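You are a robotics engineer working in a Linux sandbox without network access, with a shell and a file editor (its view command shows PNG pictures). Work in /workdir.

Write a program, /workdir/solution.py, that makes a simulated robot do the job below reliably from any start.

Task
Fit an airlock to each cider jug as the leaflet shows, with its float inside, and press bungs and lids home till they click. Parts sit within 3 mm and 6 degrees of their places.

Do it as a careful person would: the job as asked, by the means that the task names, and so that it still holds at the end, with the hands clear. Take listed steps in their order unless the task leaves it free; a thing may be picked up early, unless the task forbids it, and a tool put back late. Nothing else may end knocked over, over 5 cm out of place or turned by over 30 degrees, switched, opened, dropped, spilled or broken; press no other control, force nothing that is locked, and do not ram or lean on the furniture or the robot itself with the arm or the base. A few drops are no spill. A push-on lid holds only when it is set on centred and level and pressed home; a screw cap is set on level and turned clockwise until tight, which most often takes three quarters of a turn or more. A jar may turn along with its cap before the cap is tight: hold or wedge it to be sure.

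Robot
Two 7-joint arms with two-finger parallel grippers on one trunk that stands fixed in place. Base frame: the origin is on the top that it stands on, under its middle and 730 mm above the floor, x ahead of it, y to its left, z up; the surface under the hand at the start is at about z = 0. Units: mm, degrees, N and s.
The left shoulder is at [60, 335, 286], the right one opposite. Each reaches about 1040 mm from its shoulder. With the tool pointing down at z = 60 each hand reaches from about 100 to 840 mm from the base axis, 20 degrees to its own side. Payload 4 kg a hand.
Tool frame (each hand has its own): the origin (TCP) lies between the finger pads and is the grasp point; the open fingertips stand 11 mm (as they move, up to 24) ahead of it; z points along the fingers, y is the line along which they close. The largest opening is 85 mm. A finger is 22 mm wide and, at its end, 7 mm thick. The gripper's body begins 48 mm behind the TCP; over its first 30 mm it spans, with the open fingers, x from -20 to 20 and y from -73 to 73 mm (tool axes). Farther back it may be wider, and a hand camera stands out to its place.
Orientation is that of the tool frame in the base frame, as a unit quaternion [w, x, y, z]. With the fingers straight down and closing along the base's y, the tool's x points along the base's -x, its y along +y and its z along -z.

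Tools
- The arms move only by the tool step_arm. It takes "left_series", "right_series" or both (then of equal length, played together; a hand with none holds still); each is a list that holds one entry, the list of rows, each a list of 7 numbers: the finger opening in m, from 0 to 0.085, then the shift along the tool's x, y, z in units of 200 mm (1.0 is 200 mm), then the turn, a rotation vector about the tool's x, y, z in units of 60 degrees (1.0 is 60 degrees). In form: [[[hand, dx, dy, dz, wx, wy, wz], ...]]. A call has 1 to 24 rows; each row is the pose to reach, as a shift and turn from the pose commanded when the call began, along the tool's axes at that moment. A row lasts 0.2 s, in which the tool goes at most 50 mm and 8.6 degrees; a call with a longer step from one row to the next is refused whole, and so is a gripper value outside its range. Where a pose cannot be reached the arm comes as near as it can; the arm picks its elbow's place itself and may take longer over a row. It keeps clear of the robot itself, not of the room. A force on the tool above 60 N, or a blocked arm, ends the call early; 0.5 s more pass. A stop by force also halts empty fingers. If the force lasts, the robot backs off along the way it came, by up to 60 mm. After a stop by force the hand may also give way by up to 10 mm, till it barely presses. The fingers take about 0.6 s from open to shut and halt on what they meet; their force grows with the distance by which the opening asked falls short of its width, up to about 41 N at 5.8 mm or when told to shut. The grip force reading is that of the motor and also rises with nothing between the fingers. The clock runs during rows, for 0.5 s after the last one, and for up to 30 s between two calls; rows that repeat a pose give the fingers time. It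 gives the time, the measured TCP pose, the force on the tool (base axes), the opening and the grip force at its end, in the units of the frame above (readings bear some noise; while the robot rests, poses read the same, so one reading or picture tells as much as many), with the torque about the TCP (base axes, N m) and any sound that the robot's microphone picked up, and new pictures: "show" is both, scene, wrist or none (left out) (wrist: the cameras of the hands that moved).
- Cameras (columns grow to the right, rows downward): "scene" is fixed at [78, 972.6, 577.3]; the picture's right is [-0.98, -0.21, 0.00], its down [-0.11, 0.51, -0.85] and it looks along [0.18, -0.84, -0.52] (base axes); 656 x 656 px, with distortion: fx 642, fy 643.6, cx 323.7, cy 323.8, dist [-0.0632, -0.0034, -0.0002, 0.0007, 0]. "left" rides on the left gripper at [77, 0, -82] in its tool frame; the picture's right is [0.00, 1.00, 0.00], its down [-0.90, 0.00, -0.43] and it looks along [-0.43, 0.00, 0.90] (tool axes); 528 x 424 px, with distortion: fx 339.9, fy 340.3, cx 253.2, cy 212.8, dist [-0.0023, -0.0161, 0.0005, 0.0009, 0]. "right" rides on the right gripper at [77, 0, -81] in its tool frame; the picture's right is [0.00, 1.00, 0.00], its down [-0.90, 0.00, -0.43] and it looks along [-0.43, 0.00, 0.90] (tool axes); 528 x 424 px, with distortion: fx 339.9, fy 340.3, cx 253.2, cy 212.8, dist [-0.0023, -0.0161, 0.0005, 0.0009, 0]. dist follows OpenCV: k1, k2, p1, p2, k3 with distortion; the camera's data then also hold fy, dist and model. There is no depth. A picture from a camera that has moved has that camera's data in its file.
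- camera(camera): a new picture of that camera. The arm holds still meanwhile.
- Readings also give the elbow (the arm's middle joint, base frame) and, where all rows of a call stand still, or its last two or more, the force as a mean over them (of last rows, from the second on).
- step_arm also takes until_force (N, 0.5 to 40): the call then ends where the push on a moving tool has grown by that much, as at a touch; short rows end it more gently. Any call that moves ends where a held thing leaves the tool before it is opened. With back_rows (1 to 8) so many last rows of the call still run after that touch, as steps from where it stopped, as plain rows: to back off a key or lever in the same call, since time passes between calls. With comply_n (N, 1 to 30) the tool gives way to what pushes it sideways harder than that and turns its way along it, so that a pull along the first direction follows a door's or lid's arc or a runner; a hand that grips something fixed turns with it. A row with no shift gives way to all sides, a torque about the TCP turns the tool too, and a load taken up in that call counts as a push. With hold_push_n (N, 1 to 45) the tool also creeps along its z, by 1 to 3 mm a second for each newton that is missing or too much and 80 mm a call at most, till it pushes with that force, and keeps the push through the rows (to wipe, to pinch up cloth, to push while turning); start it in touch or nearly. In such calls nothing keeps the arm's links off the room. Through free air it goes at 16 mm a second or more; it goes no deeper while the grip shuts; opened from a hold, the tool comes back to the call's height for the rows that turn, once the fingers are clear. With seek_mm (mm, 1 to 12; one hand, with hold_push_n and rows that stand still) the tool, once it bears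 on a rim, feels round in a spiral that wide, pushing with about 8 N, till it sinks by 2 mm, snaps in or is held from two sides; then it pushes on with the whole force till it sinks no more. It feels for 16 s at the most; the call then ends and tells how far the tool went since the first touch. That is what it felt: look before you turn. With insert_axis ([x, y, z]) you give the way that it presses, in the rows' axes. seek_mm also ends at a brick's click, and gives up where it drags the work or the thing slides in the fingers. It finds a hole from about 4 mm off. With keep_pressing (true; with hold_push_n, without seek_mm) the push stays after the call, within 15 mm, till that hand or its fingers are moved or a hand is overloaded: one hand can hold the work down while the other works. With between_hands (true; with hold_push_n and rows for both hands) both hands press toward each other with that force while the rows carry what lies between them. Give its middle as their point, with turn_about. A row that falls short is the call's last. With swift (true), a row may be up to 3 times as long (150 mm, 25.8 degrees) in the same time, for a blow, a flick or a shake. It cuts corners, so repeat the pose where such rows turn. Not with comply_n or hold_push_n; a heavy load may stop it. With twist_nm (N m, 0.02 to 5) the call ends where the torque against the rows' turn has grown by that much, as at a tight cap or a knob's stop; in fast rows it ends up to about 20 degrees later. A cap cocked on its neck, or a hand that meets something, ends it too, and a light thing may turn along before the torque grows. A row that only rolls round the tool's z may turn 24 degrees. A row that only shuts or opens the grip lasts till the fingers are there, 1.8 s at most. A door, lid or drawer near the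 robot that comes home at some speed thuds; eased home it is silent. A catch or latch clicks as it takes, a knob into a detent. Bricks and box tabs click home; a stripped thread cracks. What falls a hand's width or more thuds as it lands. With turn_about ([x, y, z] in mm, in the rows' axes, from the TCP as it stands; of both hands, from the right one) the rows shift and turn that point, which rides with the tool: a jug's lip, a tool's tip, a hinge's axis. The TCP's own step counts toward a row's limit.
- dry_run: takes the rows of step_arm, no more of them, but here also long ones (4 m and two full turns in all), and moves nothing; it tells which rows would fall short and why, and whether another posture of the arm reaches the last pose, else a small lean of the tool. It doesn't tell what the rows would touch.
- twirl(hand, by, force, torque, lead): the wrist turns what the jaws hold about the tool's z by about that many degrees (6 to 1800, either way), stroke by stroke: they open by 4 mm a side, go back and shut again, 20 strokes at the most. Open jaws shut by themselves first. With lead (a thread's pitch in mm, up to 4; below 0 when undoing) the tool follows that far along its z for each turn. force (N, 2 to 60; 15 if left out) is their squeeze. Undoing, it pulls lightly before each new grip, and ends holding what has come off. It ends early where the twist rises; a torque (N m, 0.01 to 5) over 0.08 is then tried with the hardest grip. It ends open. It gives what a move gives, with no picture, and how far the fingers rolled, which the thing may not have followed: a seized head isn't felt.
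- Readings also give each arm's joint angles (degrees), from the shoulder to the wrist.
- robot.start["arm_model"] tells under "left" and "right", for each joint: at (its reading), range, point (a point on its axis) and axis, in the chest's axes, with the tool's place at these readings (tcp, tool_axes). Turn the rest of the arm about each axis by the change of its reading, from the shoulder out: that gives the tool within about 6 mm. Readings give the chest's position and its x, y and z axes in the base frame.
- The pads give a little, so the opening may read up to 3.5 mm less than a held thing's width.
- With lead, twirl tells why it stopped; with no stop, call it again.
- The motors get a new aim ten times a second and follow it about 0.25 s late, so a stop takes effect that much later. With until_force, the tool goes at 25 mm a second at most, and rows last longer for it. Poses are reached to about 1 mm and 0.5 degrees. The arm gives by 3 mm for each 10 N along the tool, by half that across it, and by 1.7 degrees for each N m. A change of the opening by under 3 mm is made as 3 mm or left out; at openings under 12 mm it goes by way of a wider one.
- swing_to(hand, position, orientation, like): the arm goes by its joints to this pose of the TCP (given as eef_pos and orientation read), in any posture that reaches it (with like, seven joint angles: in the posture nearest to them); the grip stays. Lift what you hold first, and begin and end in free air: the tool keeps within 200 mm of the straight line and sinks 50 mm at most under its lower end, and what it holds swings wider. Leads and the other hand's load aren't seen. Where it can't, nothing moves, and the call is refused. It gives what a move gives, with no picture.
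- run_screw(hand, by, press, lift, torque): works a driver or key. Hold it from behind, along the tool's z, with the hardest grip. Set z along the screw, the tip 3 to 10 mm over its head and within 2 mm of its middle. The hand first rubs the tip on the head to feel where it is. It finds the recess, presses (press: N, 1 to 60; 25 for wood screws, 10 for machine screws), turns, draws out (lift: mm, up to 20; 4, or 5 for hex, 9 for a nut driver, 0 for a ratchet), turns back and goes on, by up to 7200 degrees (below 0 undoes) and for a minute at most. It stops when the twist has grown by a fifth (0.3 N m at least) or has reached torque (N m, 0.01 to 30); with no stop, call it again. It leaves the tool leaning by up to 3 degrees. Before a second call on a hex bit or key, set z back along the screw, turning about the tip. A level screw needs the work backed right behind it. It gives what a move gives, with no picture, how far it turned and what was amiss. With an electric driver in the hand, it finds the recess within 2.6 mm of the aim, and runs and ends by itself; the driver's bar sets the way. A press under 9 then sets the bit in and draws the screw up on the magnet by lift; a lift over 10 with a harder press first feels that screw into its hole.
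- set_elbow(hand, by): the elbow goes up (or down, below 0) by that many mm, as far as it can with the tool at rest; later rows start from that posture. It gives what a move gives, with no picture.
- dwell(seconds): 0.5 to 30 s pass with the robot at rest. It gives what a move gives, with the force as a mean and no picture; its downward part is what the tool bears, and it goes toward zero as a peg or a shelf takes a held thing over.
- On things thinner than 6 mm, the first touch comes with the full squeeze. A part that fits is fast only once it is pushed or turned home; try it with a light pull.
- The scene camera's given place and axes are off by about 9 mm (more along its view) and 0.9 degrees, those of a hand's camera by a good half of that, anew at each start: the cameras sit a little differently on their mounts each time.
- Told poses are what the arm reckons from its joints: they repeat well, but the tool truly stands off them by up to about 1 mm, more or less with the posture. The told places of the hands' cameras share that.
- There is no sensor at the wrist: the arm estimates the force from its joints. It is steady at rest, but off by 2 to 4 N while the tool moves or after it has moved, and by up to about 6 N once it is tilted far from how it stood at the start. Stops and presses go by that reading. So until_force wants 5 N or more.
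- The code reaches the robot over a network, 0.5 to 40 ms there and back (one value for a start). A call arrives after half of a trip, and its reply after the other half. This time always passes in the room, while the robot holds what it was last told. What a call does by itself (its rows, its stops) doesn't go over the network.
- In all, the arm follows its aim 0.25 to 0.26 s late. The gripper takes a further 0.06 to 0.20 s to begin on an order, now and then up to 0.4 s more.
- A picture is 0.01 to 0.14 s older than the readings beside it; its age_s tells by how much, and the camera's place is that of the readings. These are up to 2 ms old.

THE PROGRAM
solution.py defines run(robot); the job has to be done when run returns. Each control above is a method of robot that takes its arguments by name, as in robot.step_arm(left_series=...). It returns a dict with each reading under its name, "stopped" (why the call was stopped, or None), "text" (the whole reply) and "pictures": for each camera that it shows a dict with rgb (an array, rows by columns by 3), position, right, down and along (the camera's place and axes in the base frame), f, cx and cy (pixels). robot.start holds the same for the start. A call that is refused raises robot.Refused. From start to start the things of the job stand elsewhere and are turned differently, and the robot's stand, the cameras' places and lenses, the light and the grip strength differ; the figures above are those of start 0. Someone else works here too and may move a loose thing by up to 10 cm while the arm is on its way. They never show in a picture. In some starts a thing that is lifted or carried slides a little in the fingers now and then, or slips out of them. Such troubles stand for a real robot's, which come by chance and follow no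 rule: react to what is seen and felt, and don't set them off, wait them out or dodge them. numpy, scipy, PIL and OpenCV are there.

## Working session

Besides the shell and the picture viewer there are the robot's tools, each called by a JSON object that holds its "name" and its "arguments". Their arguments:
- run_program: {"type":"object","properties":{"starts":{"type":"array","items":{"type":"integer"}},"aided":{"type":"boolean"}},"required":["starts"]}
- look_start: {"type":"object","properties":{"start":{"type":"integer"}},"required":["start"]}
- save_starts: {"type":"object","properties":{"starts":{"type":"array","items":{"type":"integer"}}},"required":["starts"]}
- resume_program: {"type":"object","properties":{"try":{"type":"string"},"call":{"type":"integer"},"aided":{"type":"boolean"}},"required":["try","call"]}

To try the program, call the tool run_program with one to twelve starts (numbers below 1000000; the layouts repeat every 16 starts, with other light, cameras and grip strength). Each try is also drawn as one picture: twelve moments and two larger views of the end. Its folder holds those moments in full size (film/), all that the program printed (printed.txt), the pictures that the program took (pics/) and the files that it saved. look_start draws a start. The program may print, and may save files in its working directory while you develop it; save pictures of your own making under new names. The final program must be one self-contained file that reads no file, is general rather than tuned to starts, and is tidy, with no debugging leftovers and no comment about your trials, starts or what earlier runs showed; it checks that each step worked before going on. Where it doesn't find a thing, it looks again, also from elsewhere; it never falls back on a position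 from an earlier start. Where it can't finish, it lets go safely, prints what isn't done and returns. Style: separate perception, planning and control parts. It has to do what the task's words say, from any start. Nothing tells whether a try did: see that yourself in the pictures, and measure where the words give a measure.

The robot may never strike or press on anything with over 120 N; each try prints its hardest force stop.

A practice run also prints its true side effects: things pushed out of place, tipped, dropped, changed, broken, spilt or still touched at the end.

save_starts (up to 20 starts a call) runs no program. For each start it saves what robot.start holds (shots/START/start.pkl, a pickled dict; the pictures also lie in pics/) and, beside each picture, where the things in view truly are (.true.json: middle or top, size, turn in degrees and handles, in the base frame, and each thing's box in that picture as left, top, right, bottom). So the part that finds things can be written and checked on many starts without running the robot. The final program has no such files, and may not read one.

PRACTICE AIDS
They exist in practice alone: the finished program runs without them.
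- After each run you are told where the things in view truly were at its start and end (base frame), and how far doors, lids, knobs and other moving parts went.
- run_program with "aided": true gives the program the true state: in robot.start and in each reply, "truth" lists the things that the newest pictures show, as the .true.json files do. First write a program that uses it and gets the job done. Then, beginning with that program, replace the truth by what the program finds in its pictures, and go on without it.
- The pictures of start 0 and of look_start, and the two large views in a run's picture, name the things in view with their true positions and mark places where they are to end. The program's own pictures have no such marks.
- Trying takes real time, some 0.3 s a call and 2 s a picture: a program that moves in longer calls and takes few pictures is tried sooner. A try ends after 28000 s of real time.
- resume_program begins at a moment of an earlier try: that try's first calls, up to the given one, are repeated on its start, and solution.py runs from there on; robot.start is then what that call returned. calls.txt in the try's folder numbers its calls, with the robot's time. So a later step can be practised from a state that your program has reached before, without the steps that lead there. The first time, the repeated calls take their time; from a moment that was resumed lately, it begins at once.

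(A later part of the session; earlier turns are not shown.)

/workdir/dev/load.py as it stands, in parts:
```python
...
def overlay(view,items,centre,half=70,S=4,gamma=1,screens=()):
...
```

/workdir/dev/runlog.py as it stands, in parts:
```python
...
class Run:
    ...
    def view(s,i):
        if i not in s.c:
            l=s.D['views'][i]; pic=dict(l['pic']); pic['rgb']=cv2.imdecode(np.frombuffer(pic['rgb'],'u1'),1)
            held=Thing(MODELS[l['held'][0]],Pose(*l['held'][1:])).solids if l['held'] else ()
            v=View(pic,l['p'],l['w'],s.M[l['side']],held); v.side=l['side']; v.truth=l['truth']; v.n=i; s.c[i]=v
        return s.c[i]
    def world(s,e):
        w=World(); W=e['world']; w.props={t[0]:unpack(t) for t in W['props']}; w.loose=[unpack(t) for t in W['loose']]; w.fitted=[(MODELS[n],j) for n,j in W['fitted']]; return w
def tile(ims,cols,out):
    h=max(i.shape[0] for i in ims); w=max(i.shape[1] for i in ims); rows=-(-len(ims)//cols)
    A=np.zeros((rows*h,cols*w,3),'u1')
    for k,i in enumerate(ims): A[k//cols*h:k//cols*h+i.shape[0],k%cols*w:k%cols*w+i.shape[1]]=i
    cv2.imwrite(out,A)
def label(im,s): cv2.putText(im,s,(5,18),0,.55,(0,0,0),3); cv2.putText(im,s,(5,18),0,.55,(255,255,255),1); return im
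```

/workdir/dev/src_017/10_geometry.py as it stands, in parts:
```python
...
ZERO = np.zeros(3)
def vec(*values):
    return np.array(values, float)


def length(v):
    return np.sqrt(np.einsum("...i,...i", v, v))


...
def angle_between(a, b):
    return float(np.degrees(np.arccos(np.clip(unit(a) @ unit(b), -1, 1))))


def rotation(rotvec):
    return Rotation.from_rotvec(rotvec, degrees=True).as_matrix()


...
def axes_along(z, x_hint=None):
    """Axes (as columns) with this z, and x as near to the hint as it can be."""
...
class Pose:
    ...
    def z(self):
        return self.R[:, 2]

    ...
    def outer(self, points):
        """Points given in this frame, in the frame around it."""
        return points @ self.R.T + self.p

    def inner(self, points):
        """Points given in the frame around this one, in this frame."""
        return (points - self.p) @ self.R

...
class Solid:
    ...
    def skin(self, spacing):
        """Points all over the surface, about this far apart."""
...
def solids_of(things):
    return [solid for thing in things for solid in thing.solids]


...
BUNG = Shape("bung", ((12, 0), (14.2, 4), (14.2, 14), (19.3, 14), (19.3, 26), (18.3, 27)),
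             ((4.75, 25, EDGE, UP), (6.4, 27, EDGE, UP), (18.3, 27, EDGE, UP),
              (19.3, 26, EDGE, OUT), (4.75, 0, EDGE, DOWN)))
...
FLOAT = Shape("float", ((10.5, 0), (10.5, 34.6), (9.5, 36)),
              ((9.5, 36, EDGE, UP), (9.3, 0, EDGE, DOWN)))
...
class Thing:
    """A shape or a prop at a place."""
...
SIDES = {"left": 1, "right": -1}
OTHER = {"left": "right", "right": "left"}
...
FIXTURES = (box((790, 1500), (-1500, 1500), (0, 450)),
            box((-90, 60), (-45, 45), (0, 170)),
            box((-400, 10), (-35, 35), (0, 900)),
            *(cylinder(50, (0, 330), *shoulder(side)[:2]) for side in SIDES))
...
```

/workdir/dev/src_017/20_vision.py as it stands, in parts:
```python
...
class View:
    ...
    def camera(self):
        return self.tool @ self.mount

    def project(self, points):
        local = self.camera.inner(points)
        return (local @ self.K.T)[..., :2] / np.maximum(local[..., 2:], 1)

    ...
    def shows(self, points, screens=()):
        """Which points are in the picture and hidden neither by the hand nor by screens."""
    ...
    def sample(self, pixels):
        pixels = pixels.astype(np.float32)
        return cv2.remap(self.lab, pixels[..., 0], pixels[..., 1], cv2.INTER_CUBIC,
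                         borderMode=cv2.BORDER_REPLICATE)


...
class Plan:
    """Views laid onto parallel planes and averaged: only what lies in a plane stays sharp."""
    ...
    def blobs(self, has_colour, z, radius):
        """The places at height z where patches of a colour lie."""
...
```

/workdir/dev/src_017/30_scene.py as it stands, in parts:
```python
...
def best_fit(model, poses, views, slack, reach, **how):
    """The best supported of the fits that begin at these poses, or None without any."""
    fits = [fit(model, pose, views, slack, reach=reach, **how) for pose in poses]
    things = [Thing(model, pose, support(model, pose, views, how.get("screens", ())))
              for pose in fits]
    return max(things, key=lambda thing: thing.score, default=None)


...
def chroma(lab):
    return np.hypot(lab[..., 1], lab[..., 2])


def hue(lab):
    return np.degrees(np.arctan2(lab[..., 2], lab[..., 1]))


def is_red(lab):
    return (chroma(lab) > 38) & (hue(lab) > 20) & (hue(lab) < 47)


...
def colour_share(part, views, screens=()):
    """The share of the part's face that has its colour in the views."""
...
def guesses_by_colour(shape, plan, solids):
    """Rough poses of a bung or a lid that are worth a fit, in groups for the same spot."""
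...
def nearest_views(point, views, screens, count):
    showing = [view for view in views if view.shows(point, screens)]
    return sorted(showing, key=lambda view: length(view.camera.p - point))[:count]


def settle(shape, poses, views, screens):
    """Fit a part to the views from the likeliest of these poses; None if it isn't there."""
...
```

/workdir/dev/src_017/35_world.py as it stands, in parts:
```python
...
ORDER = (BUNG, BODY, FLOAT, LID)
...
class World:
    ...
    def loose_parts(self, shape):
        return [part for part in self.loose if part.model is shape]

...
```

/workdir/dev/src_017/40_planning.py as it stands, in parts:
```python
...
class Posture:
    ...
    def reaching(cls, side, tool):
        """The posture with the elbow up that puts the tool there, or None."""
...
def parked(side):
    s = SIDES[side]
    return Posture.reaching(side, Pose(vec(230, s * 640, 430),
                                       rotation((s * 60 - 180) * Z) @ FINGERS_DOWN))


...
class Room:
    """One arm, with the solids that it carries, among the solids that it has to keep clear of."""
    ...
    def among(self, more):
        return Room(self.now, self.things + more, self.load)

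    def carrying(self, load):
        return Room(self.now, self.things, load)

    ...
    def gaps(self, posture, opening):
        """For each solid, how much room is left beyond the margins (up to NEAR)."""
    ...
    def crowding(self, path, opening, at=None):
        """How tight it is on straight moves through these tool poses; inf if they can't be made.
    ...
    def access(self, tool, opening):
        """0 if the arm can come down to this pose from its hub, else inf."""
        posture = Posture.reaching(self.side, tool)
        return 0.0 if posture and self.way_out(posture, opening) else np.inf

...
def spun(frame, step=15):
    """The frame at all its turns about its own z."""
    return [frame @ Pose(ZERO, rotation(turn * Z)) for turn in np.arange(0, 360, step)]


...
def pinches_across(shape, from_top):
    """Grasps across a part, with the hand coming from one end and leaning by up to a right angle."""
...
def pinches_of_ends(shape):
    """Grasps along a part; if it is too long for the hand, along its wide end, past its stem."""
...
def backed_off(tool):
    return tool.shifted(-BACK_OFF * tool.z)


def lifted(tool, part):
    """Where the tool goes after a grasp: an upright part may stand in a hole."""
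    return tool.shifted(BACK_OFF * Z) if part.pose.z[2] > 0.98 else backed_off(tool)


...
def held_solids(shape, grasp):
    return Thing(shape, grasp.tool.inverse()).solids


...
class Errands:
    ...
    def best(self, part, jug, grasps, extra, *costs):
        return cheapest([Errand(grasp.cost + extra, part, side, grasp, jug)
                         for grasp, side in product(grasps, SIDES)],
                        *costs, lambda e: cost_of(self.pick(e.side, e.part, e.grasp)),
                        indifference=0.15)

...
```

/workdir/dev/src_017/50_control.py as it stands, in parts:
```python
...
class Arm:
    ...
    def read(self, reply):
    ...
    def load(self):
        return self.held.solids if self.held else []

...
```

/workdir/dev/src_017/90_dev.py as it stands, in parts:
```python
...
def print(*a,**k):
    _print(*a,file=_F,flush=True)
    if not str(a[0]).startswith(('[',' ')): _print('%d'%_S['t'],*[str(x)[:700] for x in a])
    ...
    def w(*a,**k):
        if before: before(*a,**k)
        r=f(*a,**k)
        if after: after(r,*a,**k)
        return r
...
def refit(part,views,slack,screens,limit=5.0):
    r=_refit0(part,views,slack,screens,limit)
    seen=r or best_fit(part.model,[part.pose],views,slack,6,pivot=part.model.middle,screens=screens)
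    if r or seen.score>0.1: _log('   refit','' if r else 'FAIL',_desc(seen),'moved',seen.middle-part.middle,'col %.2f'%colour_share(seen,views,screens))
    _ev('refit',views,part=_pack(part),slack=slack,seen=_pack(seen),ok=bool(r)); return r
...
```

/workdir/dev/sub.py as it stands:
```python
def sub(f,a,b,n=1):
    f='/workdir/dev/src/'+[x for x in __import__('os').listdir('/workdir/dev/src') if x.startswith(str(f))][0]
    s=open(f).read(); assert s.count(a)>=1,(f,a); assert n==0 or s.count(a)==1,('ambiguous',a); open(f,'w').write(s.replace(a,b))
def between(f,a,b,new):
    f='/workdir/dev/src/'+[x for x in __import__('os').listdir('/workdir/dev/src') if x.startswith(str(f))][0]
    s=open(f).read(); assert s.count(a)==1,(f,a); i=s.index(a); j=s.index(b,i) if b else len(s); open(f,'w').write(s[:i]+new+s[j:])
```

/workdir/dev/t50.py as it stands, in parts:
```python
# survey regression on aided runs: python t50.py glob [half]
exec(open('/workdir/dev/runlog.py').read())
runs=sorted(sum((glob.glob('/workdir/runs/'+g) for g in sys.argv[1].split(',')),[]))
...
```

```bash
cd /workdir
echo == 69; awk '/^\[6[3-9]|^\[7[0-2]/{p=1} p' runs/017_start69/log.txt | head -24 | cut -c1-260; echo == 71; grep -n "ERRAND\|Setback\|FAIL" runs/017_start71/log.txt | cut -c1-200 | head -20;  awk '/^\[7[89]|^\[8[0-3]/{p=1} p' runs/017_start71/log.txt | head -14 | cut -c1-300; echo == 87; awk '/^\[(19|2[0-9])[0-9]\./{p=1} p' runs/017_start87/log.txt | head -22 | cut -c1-420; echo == 70; tail -22 runs/017_start70/log.txt | cut -c1-220
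```

```text
== 69
[630.4 #301 v59]    lowered: foot [-0.5  0.9 26.8] f [-0.4 -0.3  2.2] [ 24. -12.   7. 129.  -9.  66. -72.]
[638.9 #307 v61]    refit  float [215.8 231.6 191.1] t0.1 s0.66 err [-0.2  0.6  0.1] tilt 0 moved [0.3 1.1 0.1] col 0.93
[638.9 #307 v61]    tube 0.11
[638.9 #307 v61] ERRAND float [207.9 428.3  18. ] t0 left jug -100 cost 1.02 lean -20 tilt 20 open+18 [-49.  31.   0. 139. -17.  30.  -9.]
[654.0 #313 v62]    refit  float [207.9 427.5  18.1] t0.0 s0.67 err [-0.1 -0.5  0.1] tilt 0 moved [ 0.  -0.8  0.1] col 0.83
[661.7 #317 v62]    stopped stopped in row 8 (left hand): the held thing left the tool; the commanded pose is now the measured one [210.  433.4  97.5] f [-0.1 -0.3  1.1] w 16.8 0.0
Setback: the left arm didn't get there: stopped in row 8 (left hand): the held thing left the tool; the commanded pose is now the measured one.
[664.3 #320 v62] LOOK AROUND [210.  433.4  97.5]
[684.5 #331 v66] update props {'carrier': ([216.0, 231.0], 0.84), 'rack': ([206.0, 543.0], 0.67), 'board': ([216.0, -54.0], 0.77), 'bench': ([401.0, 600.0], 0.79), 'leaflet': ([370.0, 142.0], 0.75)}
      float [237 432  11] t89 0.68 | lid [248   3  15] t0 0.87 | lid [286 -50  15] t0 0.87 | lid [ 270 -141   14] t25 0.80
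[684.5 #331 v66] INSPECT float [237.2 431.9  10.5] t90.0 s0.68 err [-0.8 -0.1  0.5] tilt 90
[700.2 #339 v70] update props {'carrier': ([216.0, 231.0], 0.84), 'rack': ([206.0, 543.0], 0.67), 'board': ([216.0, -54.0], 0.77), 'bench': ([401.0, 600.0], 0.79), 'leaflet': ([370.0, 142.0], 0.75)}
      float [238 432  11] t89 0.77 | lid [248   3  15] t0 0.87 | lid [286 -50  15] t0 0.87 | lid [ 270 -141   14] t25 0.80
Setback: no float can be taken.
[708.8 #341 v70] LOOK AROUND [238.  432.2  10.5]
[728.0 #351 v74] update props {'carrier': ([216.0, 231.0], 0.84), 'rack': ([206.0, 543.0], 0.67), 'board': ([216.0, -54.0], 0.77), 'bench': ([401.0, 600.0], 0.79), 'leaflet': ([370.0, 142.0], 0.75)}
      float [238 432  11] t89 0.77 | lid [248   3  15] t0 0.87 | lid [286 -50  15] t0 0.87 | lid [ 270 -141   14] t25 0.80
Setback: no float can be taken.
[737.2 #353 v74] LOOK AROUND [238.  432.2  10.5]
[753.9 #363 v78] update props {'carrier': ([216.0, 231.0], 0.84), 'rack': ([206.0, 543.0], 0.67), 'board': ([216.0, -54.0], 0.77), 'bench': ([401.0, 600.0], 0.79), 'leaflet': ([370.0, 142.0], 0.75)}
      float [238 432  11] t89 0.77 | lid [248   3  15] t0 0.87 | lid [286 -50  15] t0 0.87 | lid [ 270 -141   14] t25 0.80
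Setback: no float can be taken.
[762.9 #365 v78] LOOK AROUND [238.  432.2  10.5]
[778.0 #375 v82] update props {'carrier': ([216.0, 231.0], 0.84), 'rack': ([206.0, 543.0], 0.67), 'board': ([216.0, -54.0], 0.77), 'bench': ([401.0, 600.0], 0.79), 'leaflet': ([370.0, 142.0], 0.75)}
== 71
6:[184.5 #51 v17] ERRAND bung [ 209.6 -340.1   22.5] t0 left jug 0 cost 0.37 lean 0 tilt 0 open+18 [77. 67.  0. 41. -0. 72. 13.]
16:[280.3 #97 v23] ERRAND bung [ 244.2 -394.7   22.5] t0 left jug -100 cost 0.41 lean 10 tilt 9 open+18 [73. 70.  0. 35. -6. 67. 33.]
27:[350.5 #141 v29] ERRAND bung [ 151.1 -499.3   17.1] t63 right jug 100 cost 0.99 lean 30 tilt 33 open+18 [-86.  42.   0. 125. -18.  46.  -7.]
44:[466.5 #200 v43] ERRAND body [302.4 202.4  58. ] t0 right jug 0 cost 0.13 lean 0 tilt 0 open+18 [66. 48.  0. 72. -0. 60. 54.]
52:[527.8 #225 v49] ERRAND body [414.2 115.5  16.5] t90 left jug 100 cost 3.32 lean 75 tilt 26 open+8 [ 52.  44.   0. 109.  39.  43. -18.]
60:[604.9 #257 v55] ERRAND body [330.   93.2  16.5] t90 left jug -100 cost 6.49 lean 120 tilt 36 open+18 [ 40.  59.   0.  76.   1.  82. 142.]
72:[693.3 #299 v64] ERRAND float [223.7 215.1  27. ] t0 right jug 100 cost 0.16 lean 0 tilt 0 open+18 [  73.   49.    0.   78.   -0.   52. -133.]
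81:[746.2 #324 v70] ERRAND float [215.2 159.7  27. ] t0 right jug -100 cost 0.15 lean 0 tilt 0 open+18 [  72.   44.    0.   91.    0.   45. -147.]
90:[792.4 #348 v76] ERRAND float [302.9  66.8  18. ] t0 right jug 0 cost 1.05 lean -20 tilt 19 open+18 [ 53.  51.   0.  80.  -8.  68. -19.]
91:[810.9 #354 v77]    refit FAIL float [301.9  63.   18. ] t0.0 s0.28 err [-2.1  1.   0. ] tilt 0 moved [-1.  -3.8  0. ] col 0.87
92:Setback: the float isn't where it was.
96:Setback: no float can be taken.
100:Setback: no float can be taken.
104:Setback: no float can be taken.
108:Setback: no float can be taken.
112:Setback: no float can be taken.
116:Setback: no float can be taken.
120:Setback: no float can be taken.
124:Setback: no float can be taken.
128:Setback: no float can be taken.
[784.1 #342 v74]    lowered: foot [ 0.2  0.  25.2] f [ 0.9 -1.3 -0.2] [  38.   -8.    2.  125.   -0.   63. -110.]
[792.4 #348 v76]    refit  float [ 242.3 -198.3  191.8] t0.3 s0.67 err [-0.7 -0.3  0.8] tilt 0 moved [ 0.8 -1.1  0.8] col 0.93
[792.4 #348 v76]    tube 0.08
[792.4 #348 v76] ERRAND float [302.9  66.8  18. ] t0 right jug 0 cost 1.05 lean -20 tilt 19 open+18 [ 53.  51.   0.  80.  -8.  68. -19.]
[810.9 #354 v77]    refit FAIL float [301.9  63.   18. ] t0.0 s0.28 err [-2.1  1.   0. ] tilt 0 moved [-1.  -3.8  0. ] col 0.87
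Setback: the float isn't where it was.
[812.4 #356 v77] LOOK AROUND [302.9  66.8  18. ]
[831.4 #367 v81] update props {'carrier': ([241.0, -97.0], 0.8), 'rack': ([283.0, 205.0], 0.72), 'board': ([269.0, -394.0], 0.8), 'bench': ([450.0, 250.0], 0.77), 'leaflet': ([447.0, -16.0], 0.73)}
      float [304  62  18] t0 0.75 | lid [ 339 -394   15] t0 0.87 | lid [ 270 -306   14] t26 0.85 | lid [ 257 -527    6] t0 0.79
Setback: no float can be taken.
[843.0 #369 v81] LOOK AROUND [303.6  61.8  18. ]
[860.2 #381 v85] update props {'carrier': ([241.0, -97.0], 0.8), 'rack': ([283.0, 205.0], 0.72), 'board': ([269.0, -394.0], 0.8), 'bench': ([450.0, 250.0], 0.77), 'leaflet': ([447.0, -16.0], 0.73)}
      float [304  62  18] t0 0.76 | lid [ 339 -394   15] t0 0.87 | lid [ 270 -306   14] t26 0.85 | lid [ 257 -527    6] t0 0.79
Setback: no float can be taken.
== 87
[219.5 #58 v18]    refit FAIL bung [ 242.8 -394.9   22.5] t0.0 s0.14 true? [194.0, -425.0, 23.0] t0 moved [-1.2  0.2 -0. ] col 0.00
Setback: the bung isn't where it was.
[221.0 #60 v18] LOOK AROUND [ 244.1 -395.1   22.5]
[237.6 #69 v22] update props {'carrier': ([242.0, -98.0], 0.78), 'rack': ([282.0, 205.0], 0.69), 'board': ([270.0, -396.0], 0.82), 'bench': ([449.0, 251.0], 0.69), 'leaflet': ([448.0, -16.0], 0.71)}
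      bung [ 151 -500   17] t63 0.72 | bung [ 193 -424   22] t0 0.68 | body [414 117  17] t89 0.75 | body [330  94  17] t90 0.75 | body [302 203  58] t0 0.63 | float [303  68  18] t0 0.71 | float [223 215  27] t0 0.69 | float [214 160  27] t0 0.65 | lid [ 339 -394   15] t0 0.88 | lid [ 270 -306   14] t27 0.83 | lid [ 257 -527    6] t0 0.81
[237.6 #69 v22] ERRAND bung [ 193.1 -424.1   22.5] t0 left jug -100 cost 0.62 lean 20 tilt 20 open+18 [ 74.  67.   0.  42. -17.  57.  54.]
[268.5 #72 v23]    refit  bung [ 193.1 -424.    22.6] t0.0 s0.46 err [-0.9  1.  -0.4] tilt 0 moved [0.1 0.1 0.1] col 0.78
[277.6 #77 v24]    inhand s0.62 d [ 0.2  0.  -0. ] turn 0.1 tilt 0.3 err [-0.7  0.8  0.9] tilt 0 w 35.9 16.4
[286.8 #84 v26]    inhand s0.66 d [ 0.1 -0.   0. ] turn 0.1 tilt 0.2 err [-0.5  1.   0.4] tilt 0 w 35.9 16.2
[286.8 #84 v26]    seat [ 242.2 -196.1  137.5] vs nominal [-0.2  1.5 -0.5]
[294.7 #88 v26]    lowered: foot [ 0.1 -0.7  2.2] f [ 0.5 -0.3  4.5] [ 58.  36.  -2.  84. -22.  56.  87.]
[303.4 #94 v28]    refit  bung [ 242.4 -196.7  153.8] t0.4 s0.63 err [-0.6  0.3  0.8] tilt 0 moved [ 0.2 -0.6  2.3] col 0.87
[313.4 #100 v28]    stopped stopped in row 8 (left hand): the force on the tool  [ 242.4 -196.   190.7] f [-0.2  0.   1.8] w 0.0 27.1
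[320.0 #106 v28]    heard snap f [-3.2  7.6 20. ]
[322.1 #107 v28]    pressed left True top [ 242.2 -196.1  189.4]
[322.1 #107 v28] ERRAND bung [ 150.9 -500.5   17.1] t63 right jug 100 cost 0.98 lean 30 tilt 33 open+18 [-85.  42.   0. 125. -18.  46.  -7.]
[339.1 #115 v29]    refit  bung [ 151.  -499.6   17. ] t63.8 s0.54 err [0.  0.4 0. ] tilt 62 moved [ 0.1  0.9 -0. ] col 0.71
[348.0 #120 v30]    inhand s0.62 d [ 0.7  0.  -0. ] turn 0.0 tilt 64.1 err [-0.5 -0.1  0.8] tilt 63 w 35.6 12.6
[362.1 #128 v32]    inhand s0.63 d [ 0.2 -0.  -0.1] turn 0.0 tilt 0.3 err [ 0.1 -0.4  0.2] tilt 1 w 35.6 12.8
[362.1 #128 v32]    seat [241.4   2.3 136.8] vs nominal [ 0.2 -1.6 -1.2]
[370.2 #132 v32]    lowered: foot [0.4 0.4 2.7] f [-0.3 -1.5  5.4] [ 33.  13.  -6. 129. -49.  35. 107.]
[380.8 #139 v34]    refit  bung [242.    3.  153.2] t0.3 s0.63 err [-0.  -0.   0.2] tilt 0 moved [0.6 0.7 1.7] col 0.87
== 70
[836.3 #404 v93]    inhand s0.67 d [-0.1  0.   0.1] turn 0.4 tilt 0.5 err [0.9 0.5 0.5] tilt 1 w 38.2 23.0
[836.3 #404 v93]    lowered: foot [ 0.3 -0.2  2.8] f [0.  0.2 0.5] [ 22.  -2.   3. 122.  -0.  60. 101.]
[847.6 #412 v95]    refit  lid [303.7 243.7 222.2] t0.2 s0.83 err [-0.3  0.7  1.2] tilt 0 moved [0.2 0.2 2.2] col 0.78
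[857.3 #418 v95]    stopped stopped in row 7 (left hand): the force on the tool  [304.2 243.6 252. ] f [-0.3  0.5  1.7] w 0.0 36.6
[862.9 #423 v95]    heard snap f [-5.1  1.9 22.4]
[865.0 #424 v95]    pressed left True top [303.5 243.5 250.4]
[865.0 #424 v95] ERRAND lid [ 344.2 -118.4   15. ] t0 left jug -100 cost 0.14 lean 0 tilt 0 open+18 [ 58.  48.   0.  88.   0.  44. 122.]
[871.9 #429 v96]    refit  lid [ 344.8 -118.3   15.1] t0.0 s0.67 err [ 0.8 -0.3  0.1] tilt 0 moved [0.6 0.1 0.1] col 0.87
[881.1 #434 v97]    inhand s0.59 d [-0.4  0.  -0.1] turn 0.3 tilt 0.2 err [ 1.3 -0.1  0.7] tilt 0 w 37.4 22.4
[887.9 #439 v99]    inhand s0.76 d [ 0.  -0.  -0.2] turn 0.4 tilt 0.3 err [ 1.2 -0.6  0.9] tilt 0 w 37.4 22.6
[887.9 #439 v99]    refit  body [304.3 143.3 178.5] t0.1 s0.84 err [0.3 0.3 0.5] tilt 0 moved [ 0.4 -0.2  0.5] col 0.96
[887.9 #439 v99]    seat [304.4 143.4 214.5] vs nominal [ 0.5 -0.1  0.5]
[897.1 #444 v100]    inhand s0.65 d [ 0.  -0.  -0.1] turn 0.2 tilt 0.1 err [0.3 0.3 0.7] tilt 1 w 37.4 21.7
[897.1 #444 v100]    lowered: foot [-0.1 -0.2  3.1] f [ 0.3 -1.4  1.7] [ 32.   5.  -4. 114.  -0.  61. 143.]
[905.9 #450 v102]    refit  lid [303.7 143.5 221.9] t0.0 s0.81 err [0.7 0.5 0.9] tilt 0 moved [-0.7  0.1  1.9] col 0.89
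[914.0 #455 v102]    stopped stopped in row 8 (left hand): the force on the tool  [305.4 143.2 252.1] f [-0.3 -0.8  2.2] w 0.0 36.7
[919.6 #460 v102]    heard snap f [-1.9  3.7 21.4]
[921.7 #461 v102]    pressed left True top [304.4 143.4 250.4]
All three airlocks are fitted.
VERDICT BAD !!bo:100/0/t0 !!fl:100/0/t0
   bu:0/0/t0 !!bo:100/0/t0 !!fl:100/0/t0 li:0/0/t0 bu:0/0/t0 bo:1/0/t0 fl:0/0/t0 li:1/0/t0 bu:1/0/t0 bo:1/0/t0 fl:1/0/t0 li:1/0/t0
[931.0 #464 v102] END cpu 170
```

```bash
cd /workdir && head -5 runs/017_start87/log.txt | cut -c1-420; cat > /tmp/b.py <<'EOF'
exec(open('/workdir/dev/runlog.py').read())
R=Run('017_start87')
for e in [e for e in R.events if e['kind']=='update'][:2]:
    V=[R.view(i) for i in e['views']]; w=R.world(R.events[1])
    solids=solids_of(w.props.values())+list(FIXTURES)
    P=Plan(V,(100,350),(-550,-250))
    c=vec(210,-340,22.5)
    print(P.blobs(is_orange,29,19.3)[:4])
    for g in guesses_by_colour(BUNG,P,solids):
        m=np.mean([p.outer(BUNG.middle) for p in g],0)
        if length(m-c)<25:
            r=settle(BUNG,g,V,solids); vs=nearest_views(m,V,solids,5); b=best_fit(BUNG,g[:1],vs,(3,3,2,2,2,5),3,pivot=BUNG.middle,screens=solids)
            print('  ',len(g),m,'t%.0f'%angle_between(g[0].z,Z),len(vs),'col %.2f'%colour_share(Thing(BUNG,g[0]),vs,solids),round(b.score,2),b.middle, r and (round(r.score,2),r.middle,round(angle_between(r.pose.z,Z))))
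    t=Thing(BUNG,Pose(vec(210,-340,9)))
    for v in nearest_views(c,V,solids,5):
        lab=v.sample(v.project(replace(t.solids[0],half=.6*t.solids[0].half).skin(6)[None]))[0]; print(v.n,v.side,np.percentile(lab[:,0],[10,50,90]),np.percentile(chroma(lab),[10,50,90]),np.percentile(hue(lab),[10,50,90]))
EOF
export OMP_NUM_THREADS=1 OPENBLAS_NUM_THREADS=1; python /tmp/b.py
```

```text
[124.3 #38 v13] update props {'carrier': ([242.0, -98.0], 0.78), 'rack': ([282.0, 205.0], 0.69), 'board': ([270.0, -396.0], 0.82), 'bench': ([449.0, 251.0], 0.69), 'leaflet': ([448.0, -16.0], 0.71)}
      bung [ 245 -396   22] t0 0.68 | bung [ 150 -501   17] t64 0.68 | body [414 117  17] t89 0.75 | body [330  94  17] t90 0.75 | body [302 203  58] t0 0.63 | float [303  68  18] t0 0.71 | float [223 215  27] t0 0.69 | float [214 160  27] t0 0.65 | lid [ 340 -396   15] t0 0.85 | lid [ 270 -307   14] t27 0.84 | lid [ 257 -529    6] t0 0.73
[124.3 #38 v13] INSPECT bung [ 149.8 -501.    17.2] t64.5 s0.68 err [-1.2 -1.   0.2] tilt 62
[184.3 #50 v17] update props {'carrier': ([242.0, -98.0], 0.78), 'rack': ([282.0, 205.0], 0.69), 'board': ([270.0, -396.0], 0.82), 'bench': ([449.0, 251.0], 0.69), 'leaflet': ([448.0, -16.0], 0.71)}
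      bung [ 151 -500   17] t63 0.72 | bung [ 244 -395   22] t0 0.64 | body [414 117  17] t89 0.75 | body [330  94  17] t90 0.75 | body [302 203  58] t0 0.63 | float [303  68  18] t0 0.71 | float [223 215  27] t0 0.69 | float [214 160  27] t0 0.65 | lid [ 257 -528    6] t0 0.85 | lid [ 340 -396   15] t0 0.85 | lid [ 270 -307   14] t27 0.84
[array([ 245.5, -397. ,    0. ]), array([ 155.5, -502. ,    0. ]), array([ 211., -334.,    0.])]
   1 [ 211.  -334.    22.5] t0 5 col 0.43 0.59 [ 210.78 -339.88   24.05] None
   18 [ 211.   -334.     25.97] t63 5 col 0.36 0.31 [ 213.36 -333.77   28.36] None
   18 [ 211.  -334.    28.3] t90 5 col 0.42 0.29 [ 211.48 -335.     31.47] None
4 right [ 6.59 22.08 25.35] [19.5  40.97 45.22] [31.66 51.03 52.52]
6 right [13.89 24.55 27.44] [29.39 43.62 48.02] [45.71 51.59 52.65]
5 right [ 7.64 21.5  25.09] [20.11 41.   45.38] [36.03 50.95 52.24]
2 right [ 7.39 21.17 30.  ] [20.5  37.12 41.54] [33.66 50.25 57.07]
3 right [13.27 24.3  26.54] [28.1  43.78 47.13] [44.41 51.51 52.29]
[array([ 152.5, -500.5,    0. ]), array([ 244., -397.,    0.])]
14 right [13.17 21.19 22.99] [26.32 40.04 42.39] [45.18 50.48 51.35]
```

```bash
cd /workdir && cat > dev/t52.py <<'EOF'
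exec(open('/workdir/dev/runlog.py').read())
runs=sorted(glob.glob('/workdir/runs/01[347]_*'))
out={s.name:[] for s in ORDER}; bg=[]
for d in runs:
    R=Run(os.path.basename(d)); V=[R.view(i) for i in R.events[0]['views']]; w=R.world(R.events[1]); solids=solids_of(w.props.values())
    for p in w.loose:
        for v in nearest_views(p.middle,V,solids,5):
            pts=replace(p.solids[0],half=.6*p.solids[0].half).skin(6); pts=pts[v.shows(pts,solids)]
            if len(pts)<10: continue
            lab=v.sample(v.project(pts[None]))[0]; s=chroma(lab)/(lab[:,0]+16)
            out[p.model.name].append((int(d[-2:]),np.median(lab[:,0]),np.median(chroma(lab)),np.median(s),np.percentile(s,25),np.percentile(s,75),np.median(hue(lab)),np.percentile(hue(lab),25),np.percentile(hue(lab),75)))
    b=w.props['board'].pose
    row=[]
    for pts in (b.outer(np.array([(x,y,9.) for x in (-75,0,75) for y in (-95,95)])),b.outer(np.array([(x,y,0.) for x in (-120,120) for y in (-60,0,60)]))):
        L=np.vstack([v.sample(v.project(pts[None]))[0][v.shows(pts,solids)] for v in V]); row+=[np.median(L[:,0]),np.median(chroma(L)/(L[:,0]+16)),np.median(hue(L))]
    bg.append(row)
for n,a in out.items():
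    a=np.array(a); print(n,len(a))
    for k,name in enumerate(('L','C','s','s25','s75','h','h25','h75'),1): print('   %-4s'%name,np.percentile(a[:,k],[0,1,5,25,50,75,95,99,100]))
bg=np.array(bg); print('board/table L s h'); print(np.percentile(bg,[0,25,50,75,100],axis=0))
EOF
export OMP_NUM_THREADS=1 OPENBLAS_NUM_THREADS=1; python dev/t52.py
```

```text
bung 500
   L    [15.11 27.4  30.97 41.57 46.68 52.78 59.75 64.58 66.35]
   C    [31.7  43.52 50.34 59.4  64.72 69.26 76.37 81.28 85.08]
   s    [0.64 0.72 0.8  1.   1.07 1.1  1.13 1.15 1.17]
   s25  [0.63 0.69 0.78 0.97 1.04 1.08 1.11 1.12 1.14]
   s75  [0.66 0.73 0.82 1.03 1.08 1.11 1.14 1.18 1.2 ]
   h    [44.81 50.15 52.24 53.88 54.91 55.97 57.3  58.85 59.75]
   h25  [37.05 48.58 51.19 53.12 54.3  55.51 56.8  58.32 59.26]
   h75  [49.69 51.71 52.79 54.36 55.3  56.32 57.7  59.12 60.04]
body 528
   L    [41.71 45.46 50.93 59.26 67.32 74.44 82.21 87.08 91.38]
   C    [ 0.97  1.38  1.95  3.24  4.31  6.13  8.55 11.07 13.01]
   s    [0.01 0.01 0.02 0.04 0.06 0.08 0.12 0.15 0.18]
   s25  [0.01 0.01 0.02 0.03 0.04 0.06 0.09 0.13 0.15]
   s75  [0.01 0.02 0.03 0.05 0.07 0.11 0.18 0.21 0.25]
   h    [-169.33 -163.69 -158.84 -128.98   97.16  121.63  149.74  160.84  165.76]
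   h25  [-175.03 -172.62 -169.23 -150.43   83.31  100.18  128.74  151.11  156.1 ]
   h75  [-161.7  -156.58 -148.28   83.6   116.69  142.29  166.8   172.2   174.31]
float 508
   L    [41.48 48.53 57.38 70.53 78.37 84.59 91.72 97.7  99.59]
   C    [ 1.04  1.33  1.87  4.05  6.43 10.11 16.35 19.84 23.47]
   s    [0.01 0.01 0.02 0.04 0.07 0.11 0.21 0.27 0.33]
   s25  [0.   0.01 0.01 0.03 0.04 0.05 0.1  0.15 0.22]
   s75  [0.01 0.02 0.03 0.07 0.12 0.21 0.33 0.39 0.48]
   h    [-165.64 -138.81   58.03   78.17   83.89   91.62  128.04  149.85  157.48]
   h25  [-172.38 -160.18 -140.25   73.6    79.52   85.62  110.16  127.13  149.05]
   h75  [-145.34  -11.39   71.66   82.77   90.13  103.65  147.74  166.07  175.3 ]
lid 521
   L    [22.11 23.86 28.46 32.76 36.22 41.45 46.96 50.14 51.49]
   C    [50.28 52.81 57.74 65.86 70.71 76.41 83.97 88.99 93.52]
   s    [0.99 1.1  1.19 1.36 1.42 1.44 1.46 1.47 1.47]
   s25  [0.39 0.68 0.81 1.05 1.27 1.39 1.44 1.46 1.46]
   s75  [1.23 1.32 1.39 1.43 1.44 1.46 1.47 1.48 1.48]
   h    [33.72 36.26 37.73 39.92 40.44 40.88 41.48 41.89 42.12]
   h25  [27.28 29.89 32.57 36.88 39.23 40.16 40.94 41.44 41.88]
   h75  [37.82 38.09 39.55 40.56 40.94 41.36 41.85 42.24 42.51]
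board/table L s h
[[  41.16    0.23   68.63   38.37    0.02 -135.47]
 [  56.12    0.3    73.64   49.51    0.05   96.76]
 [  60.33    0.34   76.81   55.42    0.06  104.45]
 [  67.6     0.39   78.29   60.39    0.08  121.92]
 [  71.83    0.48   82.64   66.06    0.14  153.72]]
```

```bash
cd /workdir && cat > /tmp/e5.py <<'EOF'
exec(open('/workdir/dev/sub.py').read())
between(30,'def chroma(lab)','def hue(lab)','''def saturation(lab):
    """Chroma over lightness, which stays the same in the shade."""
    return np.hypot(lab[..., 1], lab[..., 2]) / (lab[..., 0] + 16)


''')
between(30,'def is_red','FLOORS =','''def is_red(lab):
    return (saturation(lab) > 0.75) & (hue(lab) > 20) & (hue(lab) < 46)


def is_orange(lab):
    return (saturation(lab) > 0.63) & (hue(lab) > 46) & (hue(lab) < 68)


def is_pale(lab):
    return (saturation(lab) < 0.26) & (lab[..., 0] > 20)


''')
EOF
python /tmp/e5.py; cat > /tmp/b.py <<'EOF'
exec(open('/workdir/dev/runlog.py').read())
ims=[]
for n,k,c in (('017_start71',(77,78,79,80,81,85),(304,62,18)),('017_start69',(67,68,69),(238,432,10))):
    R=Run(n); w=R.world(R.events[-1])
    for i in k:
        v=R.view(i); im=overlay(v,[],c,half=65,S=3); u=v.project(vec(*c)); x0,y0=int(u[0])-65,int(u[1])-65
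        for s in w.props['carrier'].solids[:4]:
            C=s.pose.outer(np.array(list(product((-1,1),repeat=3)))*s.half)
            for a in range(8):
                for b in (1,2,4):
                    if not a&b:
                        P=np.linspace(C[a],C[a|b],60); P=P[v.camera.inner(P)[:,2]>20]
                        for q in (v.project(P)-(x0,y0))*3+1:
                            if np.abs(q).max()<2000: cv2.circle(im,(int(q[0]),int(q[1])),1,(0,255,0),-1)
        ims.append(label(im,'%s v%d'%(n[-2:],i)))
tile(ims,3,'/tmp/a.png')
EOF
export OMP_NUM_THREADS=1 OPENBLAS_NUM_THREADS=1; python /tmp/b.py
```

```text
(no output)
```

View /tmp/a.png

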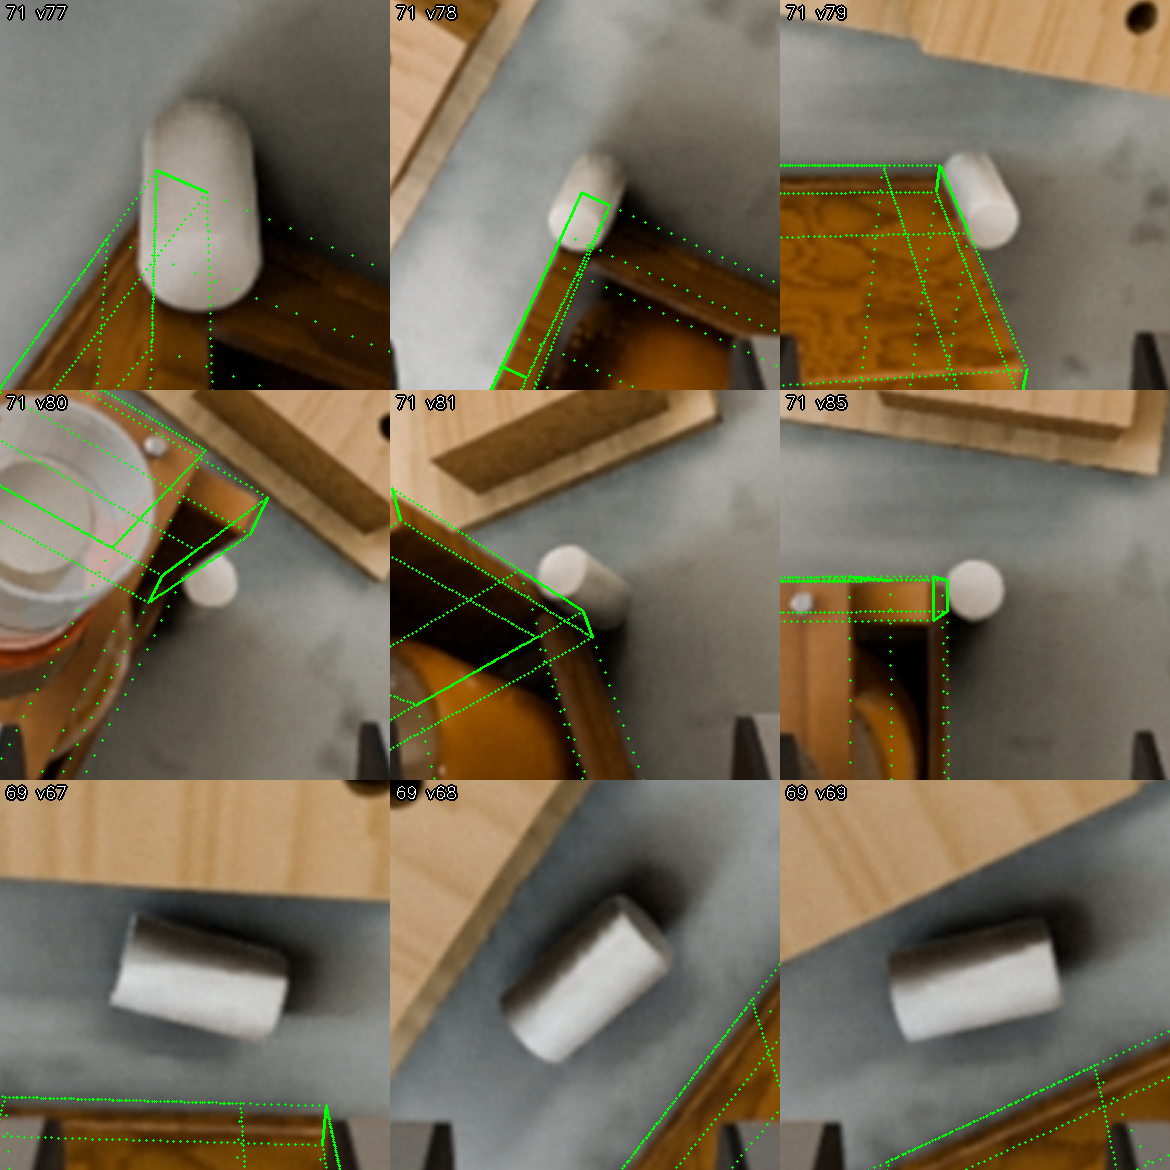

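```bash
cd /workdir && cat > /tmp/b.py <<'EOF'
exec(open('/workdir/dev/runlog.py').read())
from collections import Counter
for n in ('017_start69','017_start71'):
    R=Run(n); w=R.world([e for e in R.events if e['kind']=='update'][-1]); part=w.loose_parts(FLOAT)[0]
    print(n,part.middle,part.pose.z,w.fitted[-3:][0][1])
    for side in SIDES:
        room=Room(parked(side),w.solids(part)+parked(OTHER[side]).solids(85))
        for kind,G in (('ends',pinches_of_ends(FLOAT)),('top',pinches_across(FLOAT,True)),('foot',pinches_across(FLOAT,False))):
            C=Counter(); best=(-99,)
            for g in G:
                frame = Pose(part.pose.p, axes_along(part.pose.z, Z if abs(part.pose.z[2]) < 0.99 else X))
                tools=[pose@g.tool for pose in spun(frame,7.5)]
                if g.is_lengthwise: tools += [tool @ Pose(ZERO, rotation(180 * Z)) for tool in tools]
                for t in tools:
                    if angle_between(t.z,-Z)>65: continue
                    p=Posture.reaching(side,t)
                    if not p: C['unreach']+=1; continue
                    gp=room.among(part.solids).gaps(p,g.width+8)
                    if gp.min()>best[0]: best=(round(gp.min(),1),int(gp.argmin()),round(g.lean),round(angle_between(t.z,-Z)),p.joints.round())
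                    if gp.min()<0: C['hit']+=1; continue
                    if room.among(part.solids).crowding([t,backed_off(t)],g.width+8)==np.inf: C['path']+=1; continue
                    if room.crowding([t,lifted(t,part)],g.width)==np.inf: C['lift']+=1; continue
                    if room.among(part.solids).access(backed_off(t),g.width+8): C['access']+=1; continue
                    if room.carrying(held_solids(FLOAT,g)).access(lifted(t,part),g.width): C['access2']+=1; continue
                    C['ok']+=1
            print('  ',side,kind,len(G),dict(C),best)
import json,pickle
S=pickle.load(open(glob.glob('/workdir/shots/*/start.pkl')[0],'rb'))
print([j['range'] for j in S['arm_model']['left']['joints']] if 'joints' in S['arm_model']['left'] else S['arm_model']['left'])
EOF
export OMP_NUM_THREADS=1 OPENBLAS_NUM_THREADS=1; python /tmp/b.py
```

```text
017_start69 [237.97 432.19  10.5 ] [-0.96  0.28  0.  ] 100
   left ends 3 {'unreach': 81, 'hit': 21} (np.float64(-1.1), 17, 0, 15, array([-42.,  32.,   0., 140., -21.,  23., -12.]))
   left top 93 {'unreach': 660, 'hit': 362} (np.float64(-13.3), 17, -90, 15, array([-45.,  32.,   0., 140., -20.,  22.,  80.]))
   left foot 66 {'hit': 539, 'unreach': 197} (np.float64(-8.0), 9, 135, 45, array([  -8.,   53.,    0.,  110.,   14.,   63., -164.]))
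   right ends 3 {'unreach': 93, 'hit': 9} (np.float64(-28.2), 7, 0, 15, array([77., 72.,  0., 34.,  1., 59., -4.]))
   right top 93 {'unreach': 735, 'hit': 287} (np.float64(-27.0), 12, -82, 17, array([  82.,   73.,    0.,   32.,   12.,   61., -104.]))
   right foot 66 {'unreach': 532, 'hit': 204} (np.float64(-19.3), 6, -120, 33, array([ 63.,  81.,   0.,  22., -34.,  72., -66.]))
017_start71 [303.45  61.81  18.  ] [ 0. -0.  1.] -100
   left ends 3 {} (-99,)
   left top 93 {'hit': 1856, 'unreach': 803, 'access2': 45, 'lift': 28, 'path': 4} (np.float64(3.3), 53, 30, 30, array([ 29.,  45.,   0., 103., -25.,  56., 154.]))
   left foot 66 {} (-99,)
   right ends 3 {} (-99,)
   right top 93 {'hit': 2089, 'unreach': 570, 'access2': 45, 'lift': 25, 'path': 7} (np.float64(3.3), 53, 30, 30, array([ 47.,  57.,   0.,  73., -16.,  77., 155.]))
   right foot 66 {} (-99,)
{'at': [-12.51, 1.37, 12.1, 92.87, -0.28, 85.76, -155.4], 'range': [[-175.0, 175.0], [-126.0, 126.0], [-175.0, 175.0], [2.0, 145.0], [-175.0, 175.0], [-117.0, 117.0], [-175.0, 175.0]], 'point': [[60.0, 330.0, -128.3], [58.8, 335.2, 0.0], [62.4, 342.6, 210.4], [69.9, 337.9, 420.6], [261.6, 418.7, 405.3], [357.7, 462.6, 397.5], [357.8, 462.5, 230.1]], 'axis': [[0.0, 0.0, -1.0], [-0.2167, 0.9762, 0.0], [0.0234, 0.0052, 0.9997], [-0.4164, 0.9092, 0.005], [0.9066, 0.4156, -0.0734], [-0.4167, 0.909, 0.0001], [0.0004, 0.0003, -1.0]], 'slides': [False, False, False, False, False, False, False], 'tcp': [357.9, 462.5, 88.0], 'tool_axes': [[-1.0, -0.0004, -0.0004], [-0.0004, 1.0, 0.0003], [0.0004, 0.0003, -1.0]]}
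```

```bash
cd /workdir && for d in runs/01[347]_*; do awk -v d=${d##*/} '/ERRAND/{e=$0; n=0} /left the tool|isn.t in the hand/{ if(!w){print d, "FROM", substr(e,index(e,"ERRAND")+7,42); if (match($0,/\[ *-?[0-9.]+ +-?[0-9.]+ +-?[0-9.]+\] f/)) print "      at", substr($0,RSTART,RLENGTH-2); w=1} } /ERRAND|INSPECT/{ if(w){print "      next", substr($0,index($0,"]")+2,60); w=0} }' $d/log.txt; done | paste -sd' ' | sed 's/ 01\([347]\)_/\n01\1_/g' | tr -s ' ' | cut -c1-190
```

```text
014_start49 FROM lid [ 356.3 -178.6 6. ] t0 left jug 100 next ERRAND lid [ 270.9 -226.3 6. ] t0 left jug 100 cost 0.21 
014_start61 FROM float [160.7 525.3 27. ] t0 left jug 0 co at [216.1 485.5 218.3] next ERRAND float [159. 545.8 19.5] t90 left jug -100 cost 6.16
014_start61 FROM float [344.4 596.3 10.5] t89 left jug 0 c at [360. 573.8 87.7] next ERRAND float [343.6 561.9 10.5] t89 left jug 0 cost 8.22 le
017_start64 FROM float [207.6 426.9 27. ] t0 left jug -100 at [275.3 380.8 220.5] next INSPECT float [279. 370.6 10.5] t90.0 s0.74 err [-0. 0.6
017_start64 FROM float [278.8 370.5 10.5] t89 left jug -10 at [ 510.1 -119.9 39.5] next INSPECT float [ 509.3 -259.9 10.5] t90.0 s0.83 err [0.3 0.
017_start67 FROM bung [247.6 14.5 22.5] t0 left jug 0 cos next ERRAND bung [258. -75.6 22.5] t0 left jug 0 cost 0.14 lean
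017_start69 FROM float [207.9 428.3 18. ] t0 left jug -100 at [210. 433.4 97.5] next INSPECT float [237.2 431.9 10.5] t90.0 s0.68 err [-0.8 -0.1
017_start72 FROM body [438.9 539.2 45. ] t0 left jug -100 at [348.7 250.5 314.7] next INSPECT body [503.5 182.5 16.5] t90.0 s0.85 err [-0.5 0.5 
017_start72 FROM body [503.6 182.4 16.5] t89 right jug -10 next INSPECT body [361.7 386.1 16.5] t90.0 s0.77 err [ 0.7 1.1 
017_start72 FROM body [361.2 385.6 16.5] t90 left jug -100 at [403.3 320.1 68.7] next INSPECT body [352.9 342. 16.5] t90.0 s0.81 err [-0.1 0. 
017_start74 FROM lid [ 373.8 -176.8 6. ] t0 left jug 100 next ERRAND lid [417.4 -86. 15. ] t0 left jug 0 cost 0.14 lean awk: fatal: cannot open file `runs/013_start32/log.txt' for reading: No such file or directory
awk: fatal: cannot open file `runs/013_start33/log.txt' for reading: No such file or directory
awk: fatal: cannot open file `runs/013_start34/log.txt' for reading: No such file or directory
awk: fatal: cannot open file `runs/013_start35/log.txt' for reading: No such file or directory
awk: fatal: cannot open file `runs/013_start36/log.txt' for reading: No such file or directory
awk: fatal: cannot open file `runs/013_start37/log.txt' for reading: No such file or directory
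awk: fatal: cannot open file `runs/013_start38/log.txt' for reading: No such file or directory
awk: fatal: cannot open file `runs/013_start39/log.txt' for reading: No such file or directory
awk: fatal: cannot open file `runs/013_start41/log.txt' for reading: No such file or directory
awk: fatal: cannot open file `runs/013_start44/log.txt' for reading: No such file or directory
awk: fatal: cannot open file `runs/013_start45/log.txt' for reading: No such file or directory
awk: fatal: cannot open file `runs/013_start46/log.txt' for reading: No such file or directory
```

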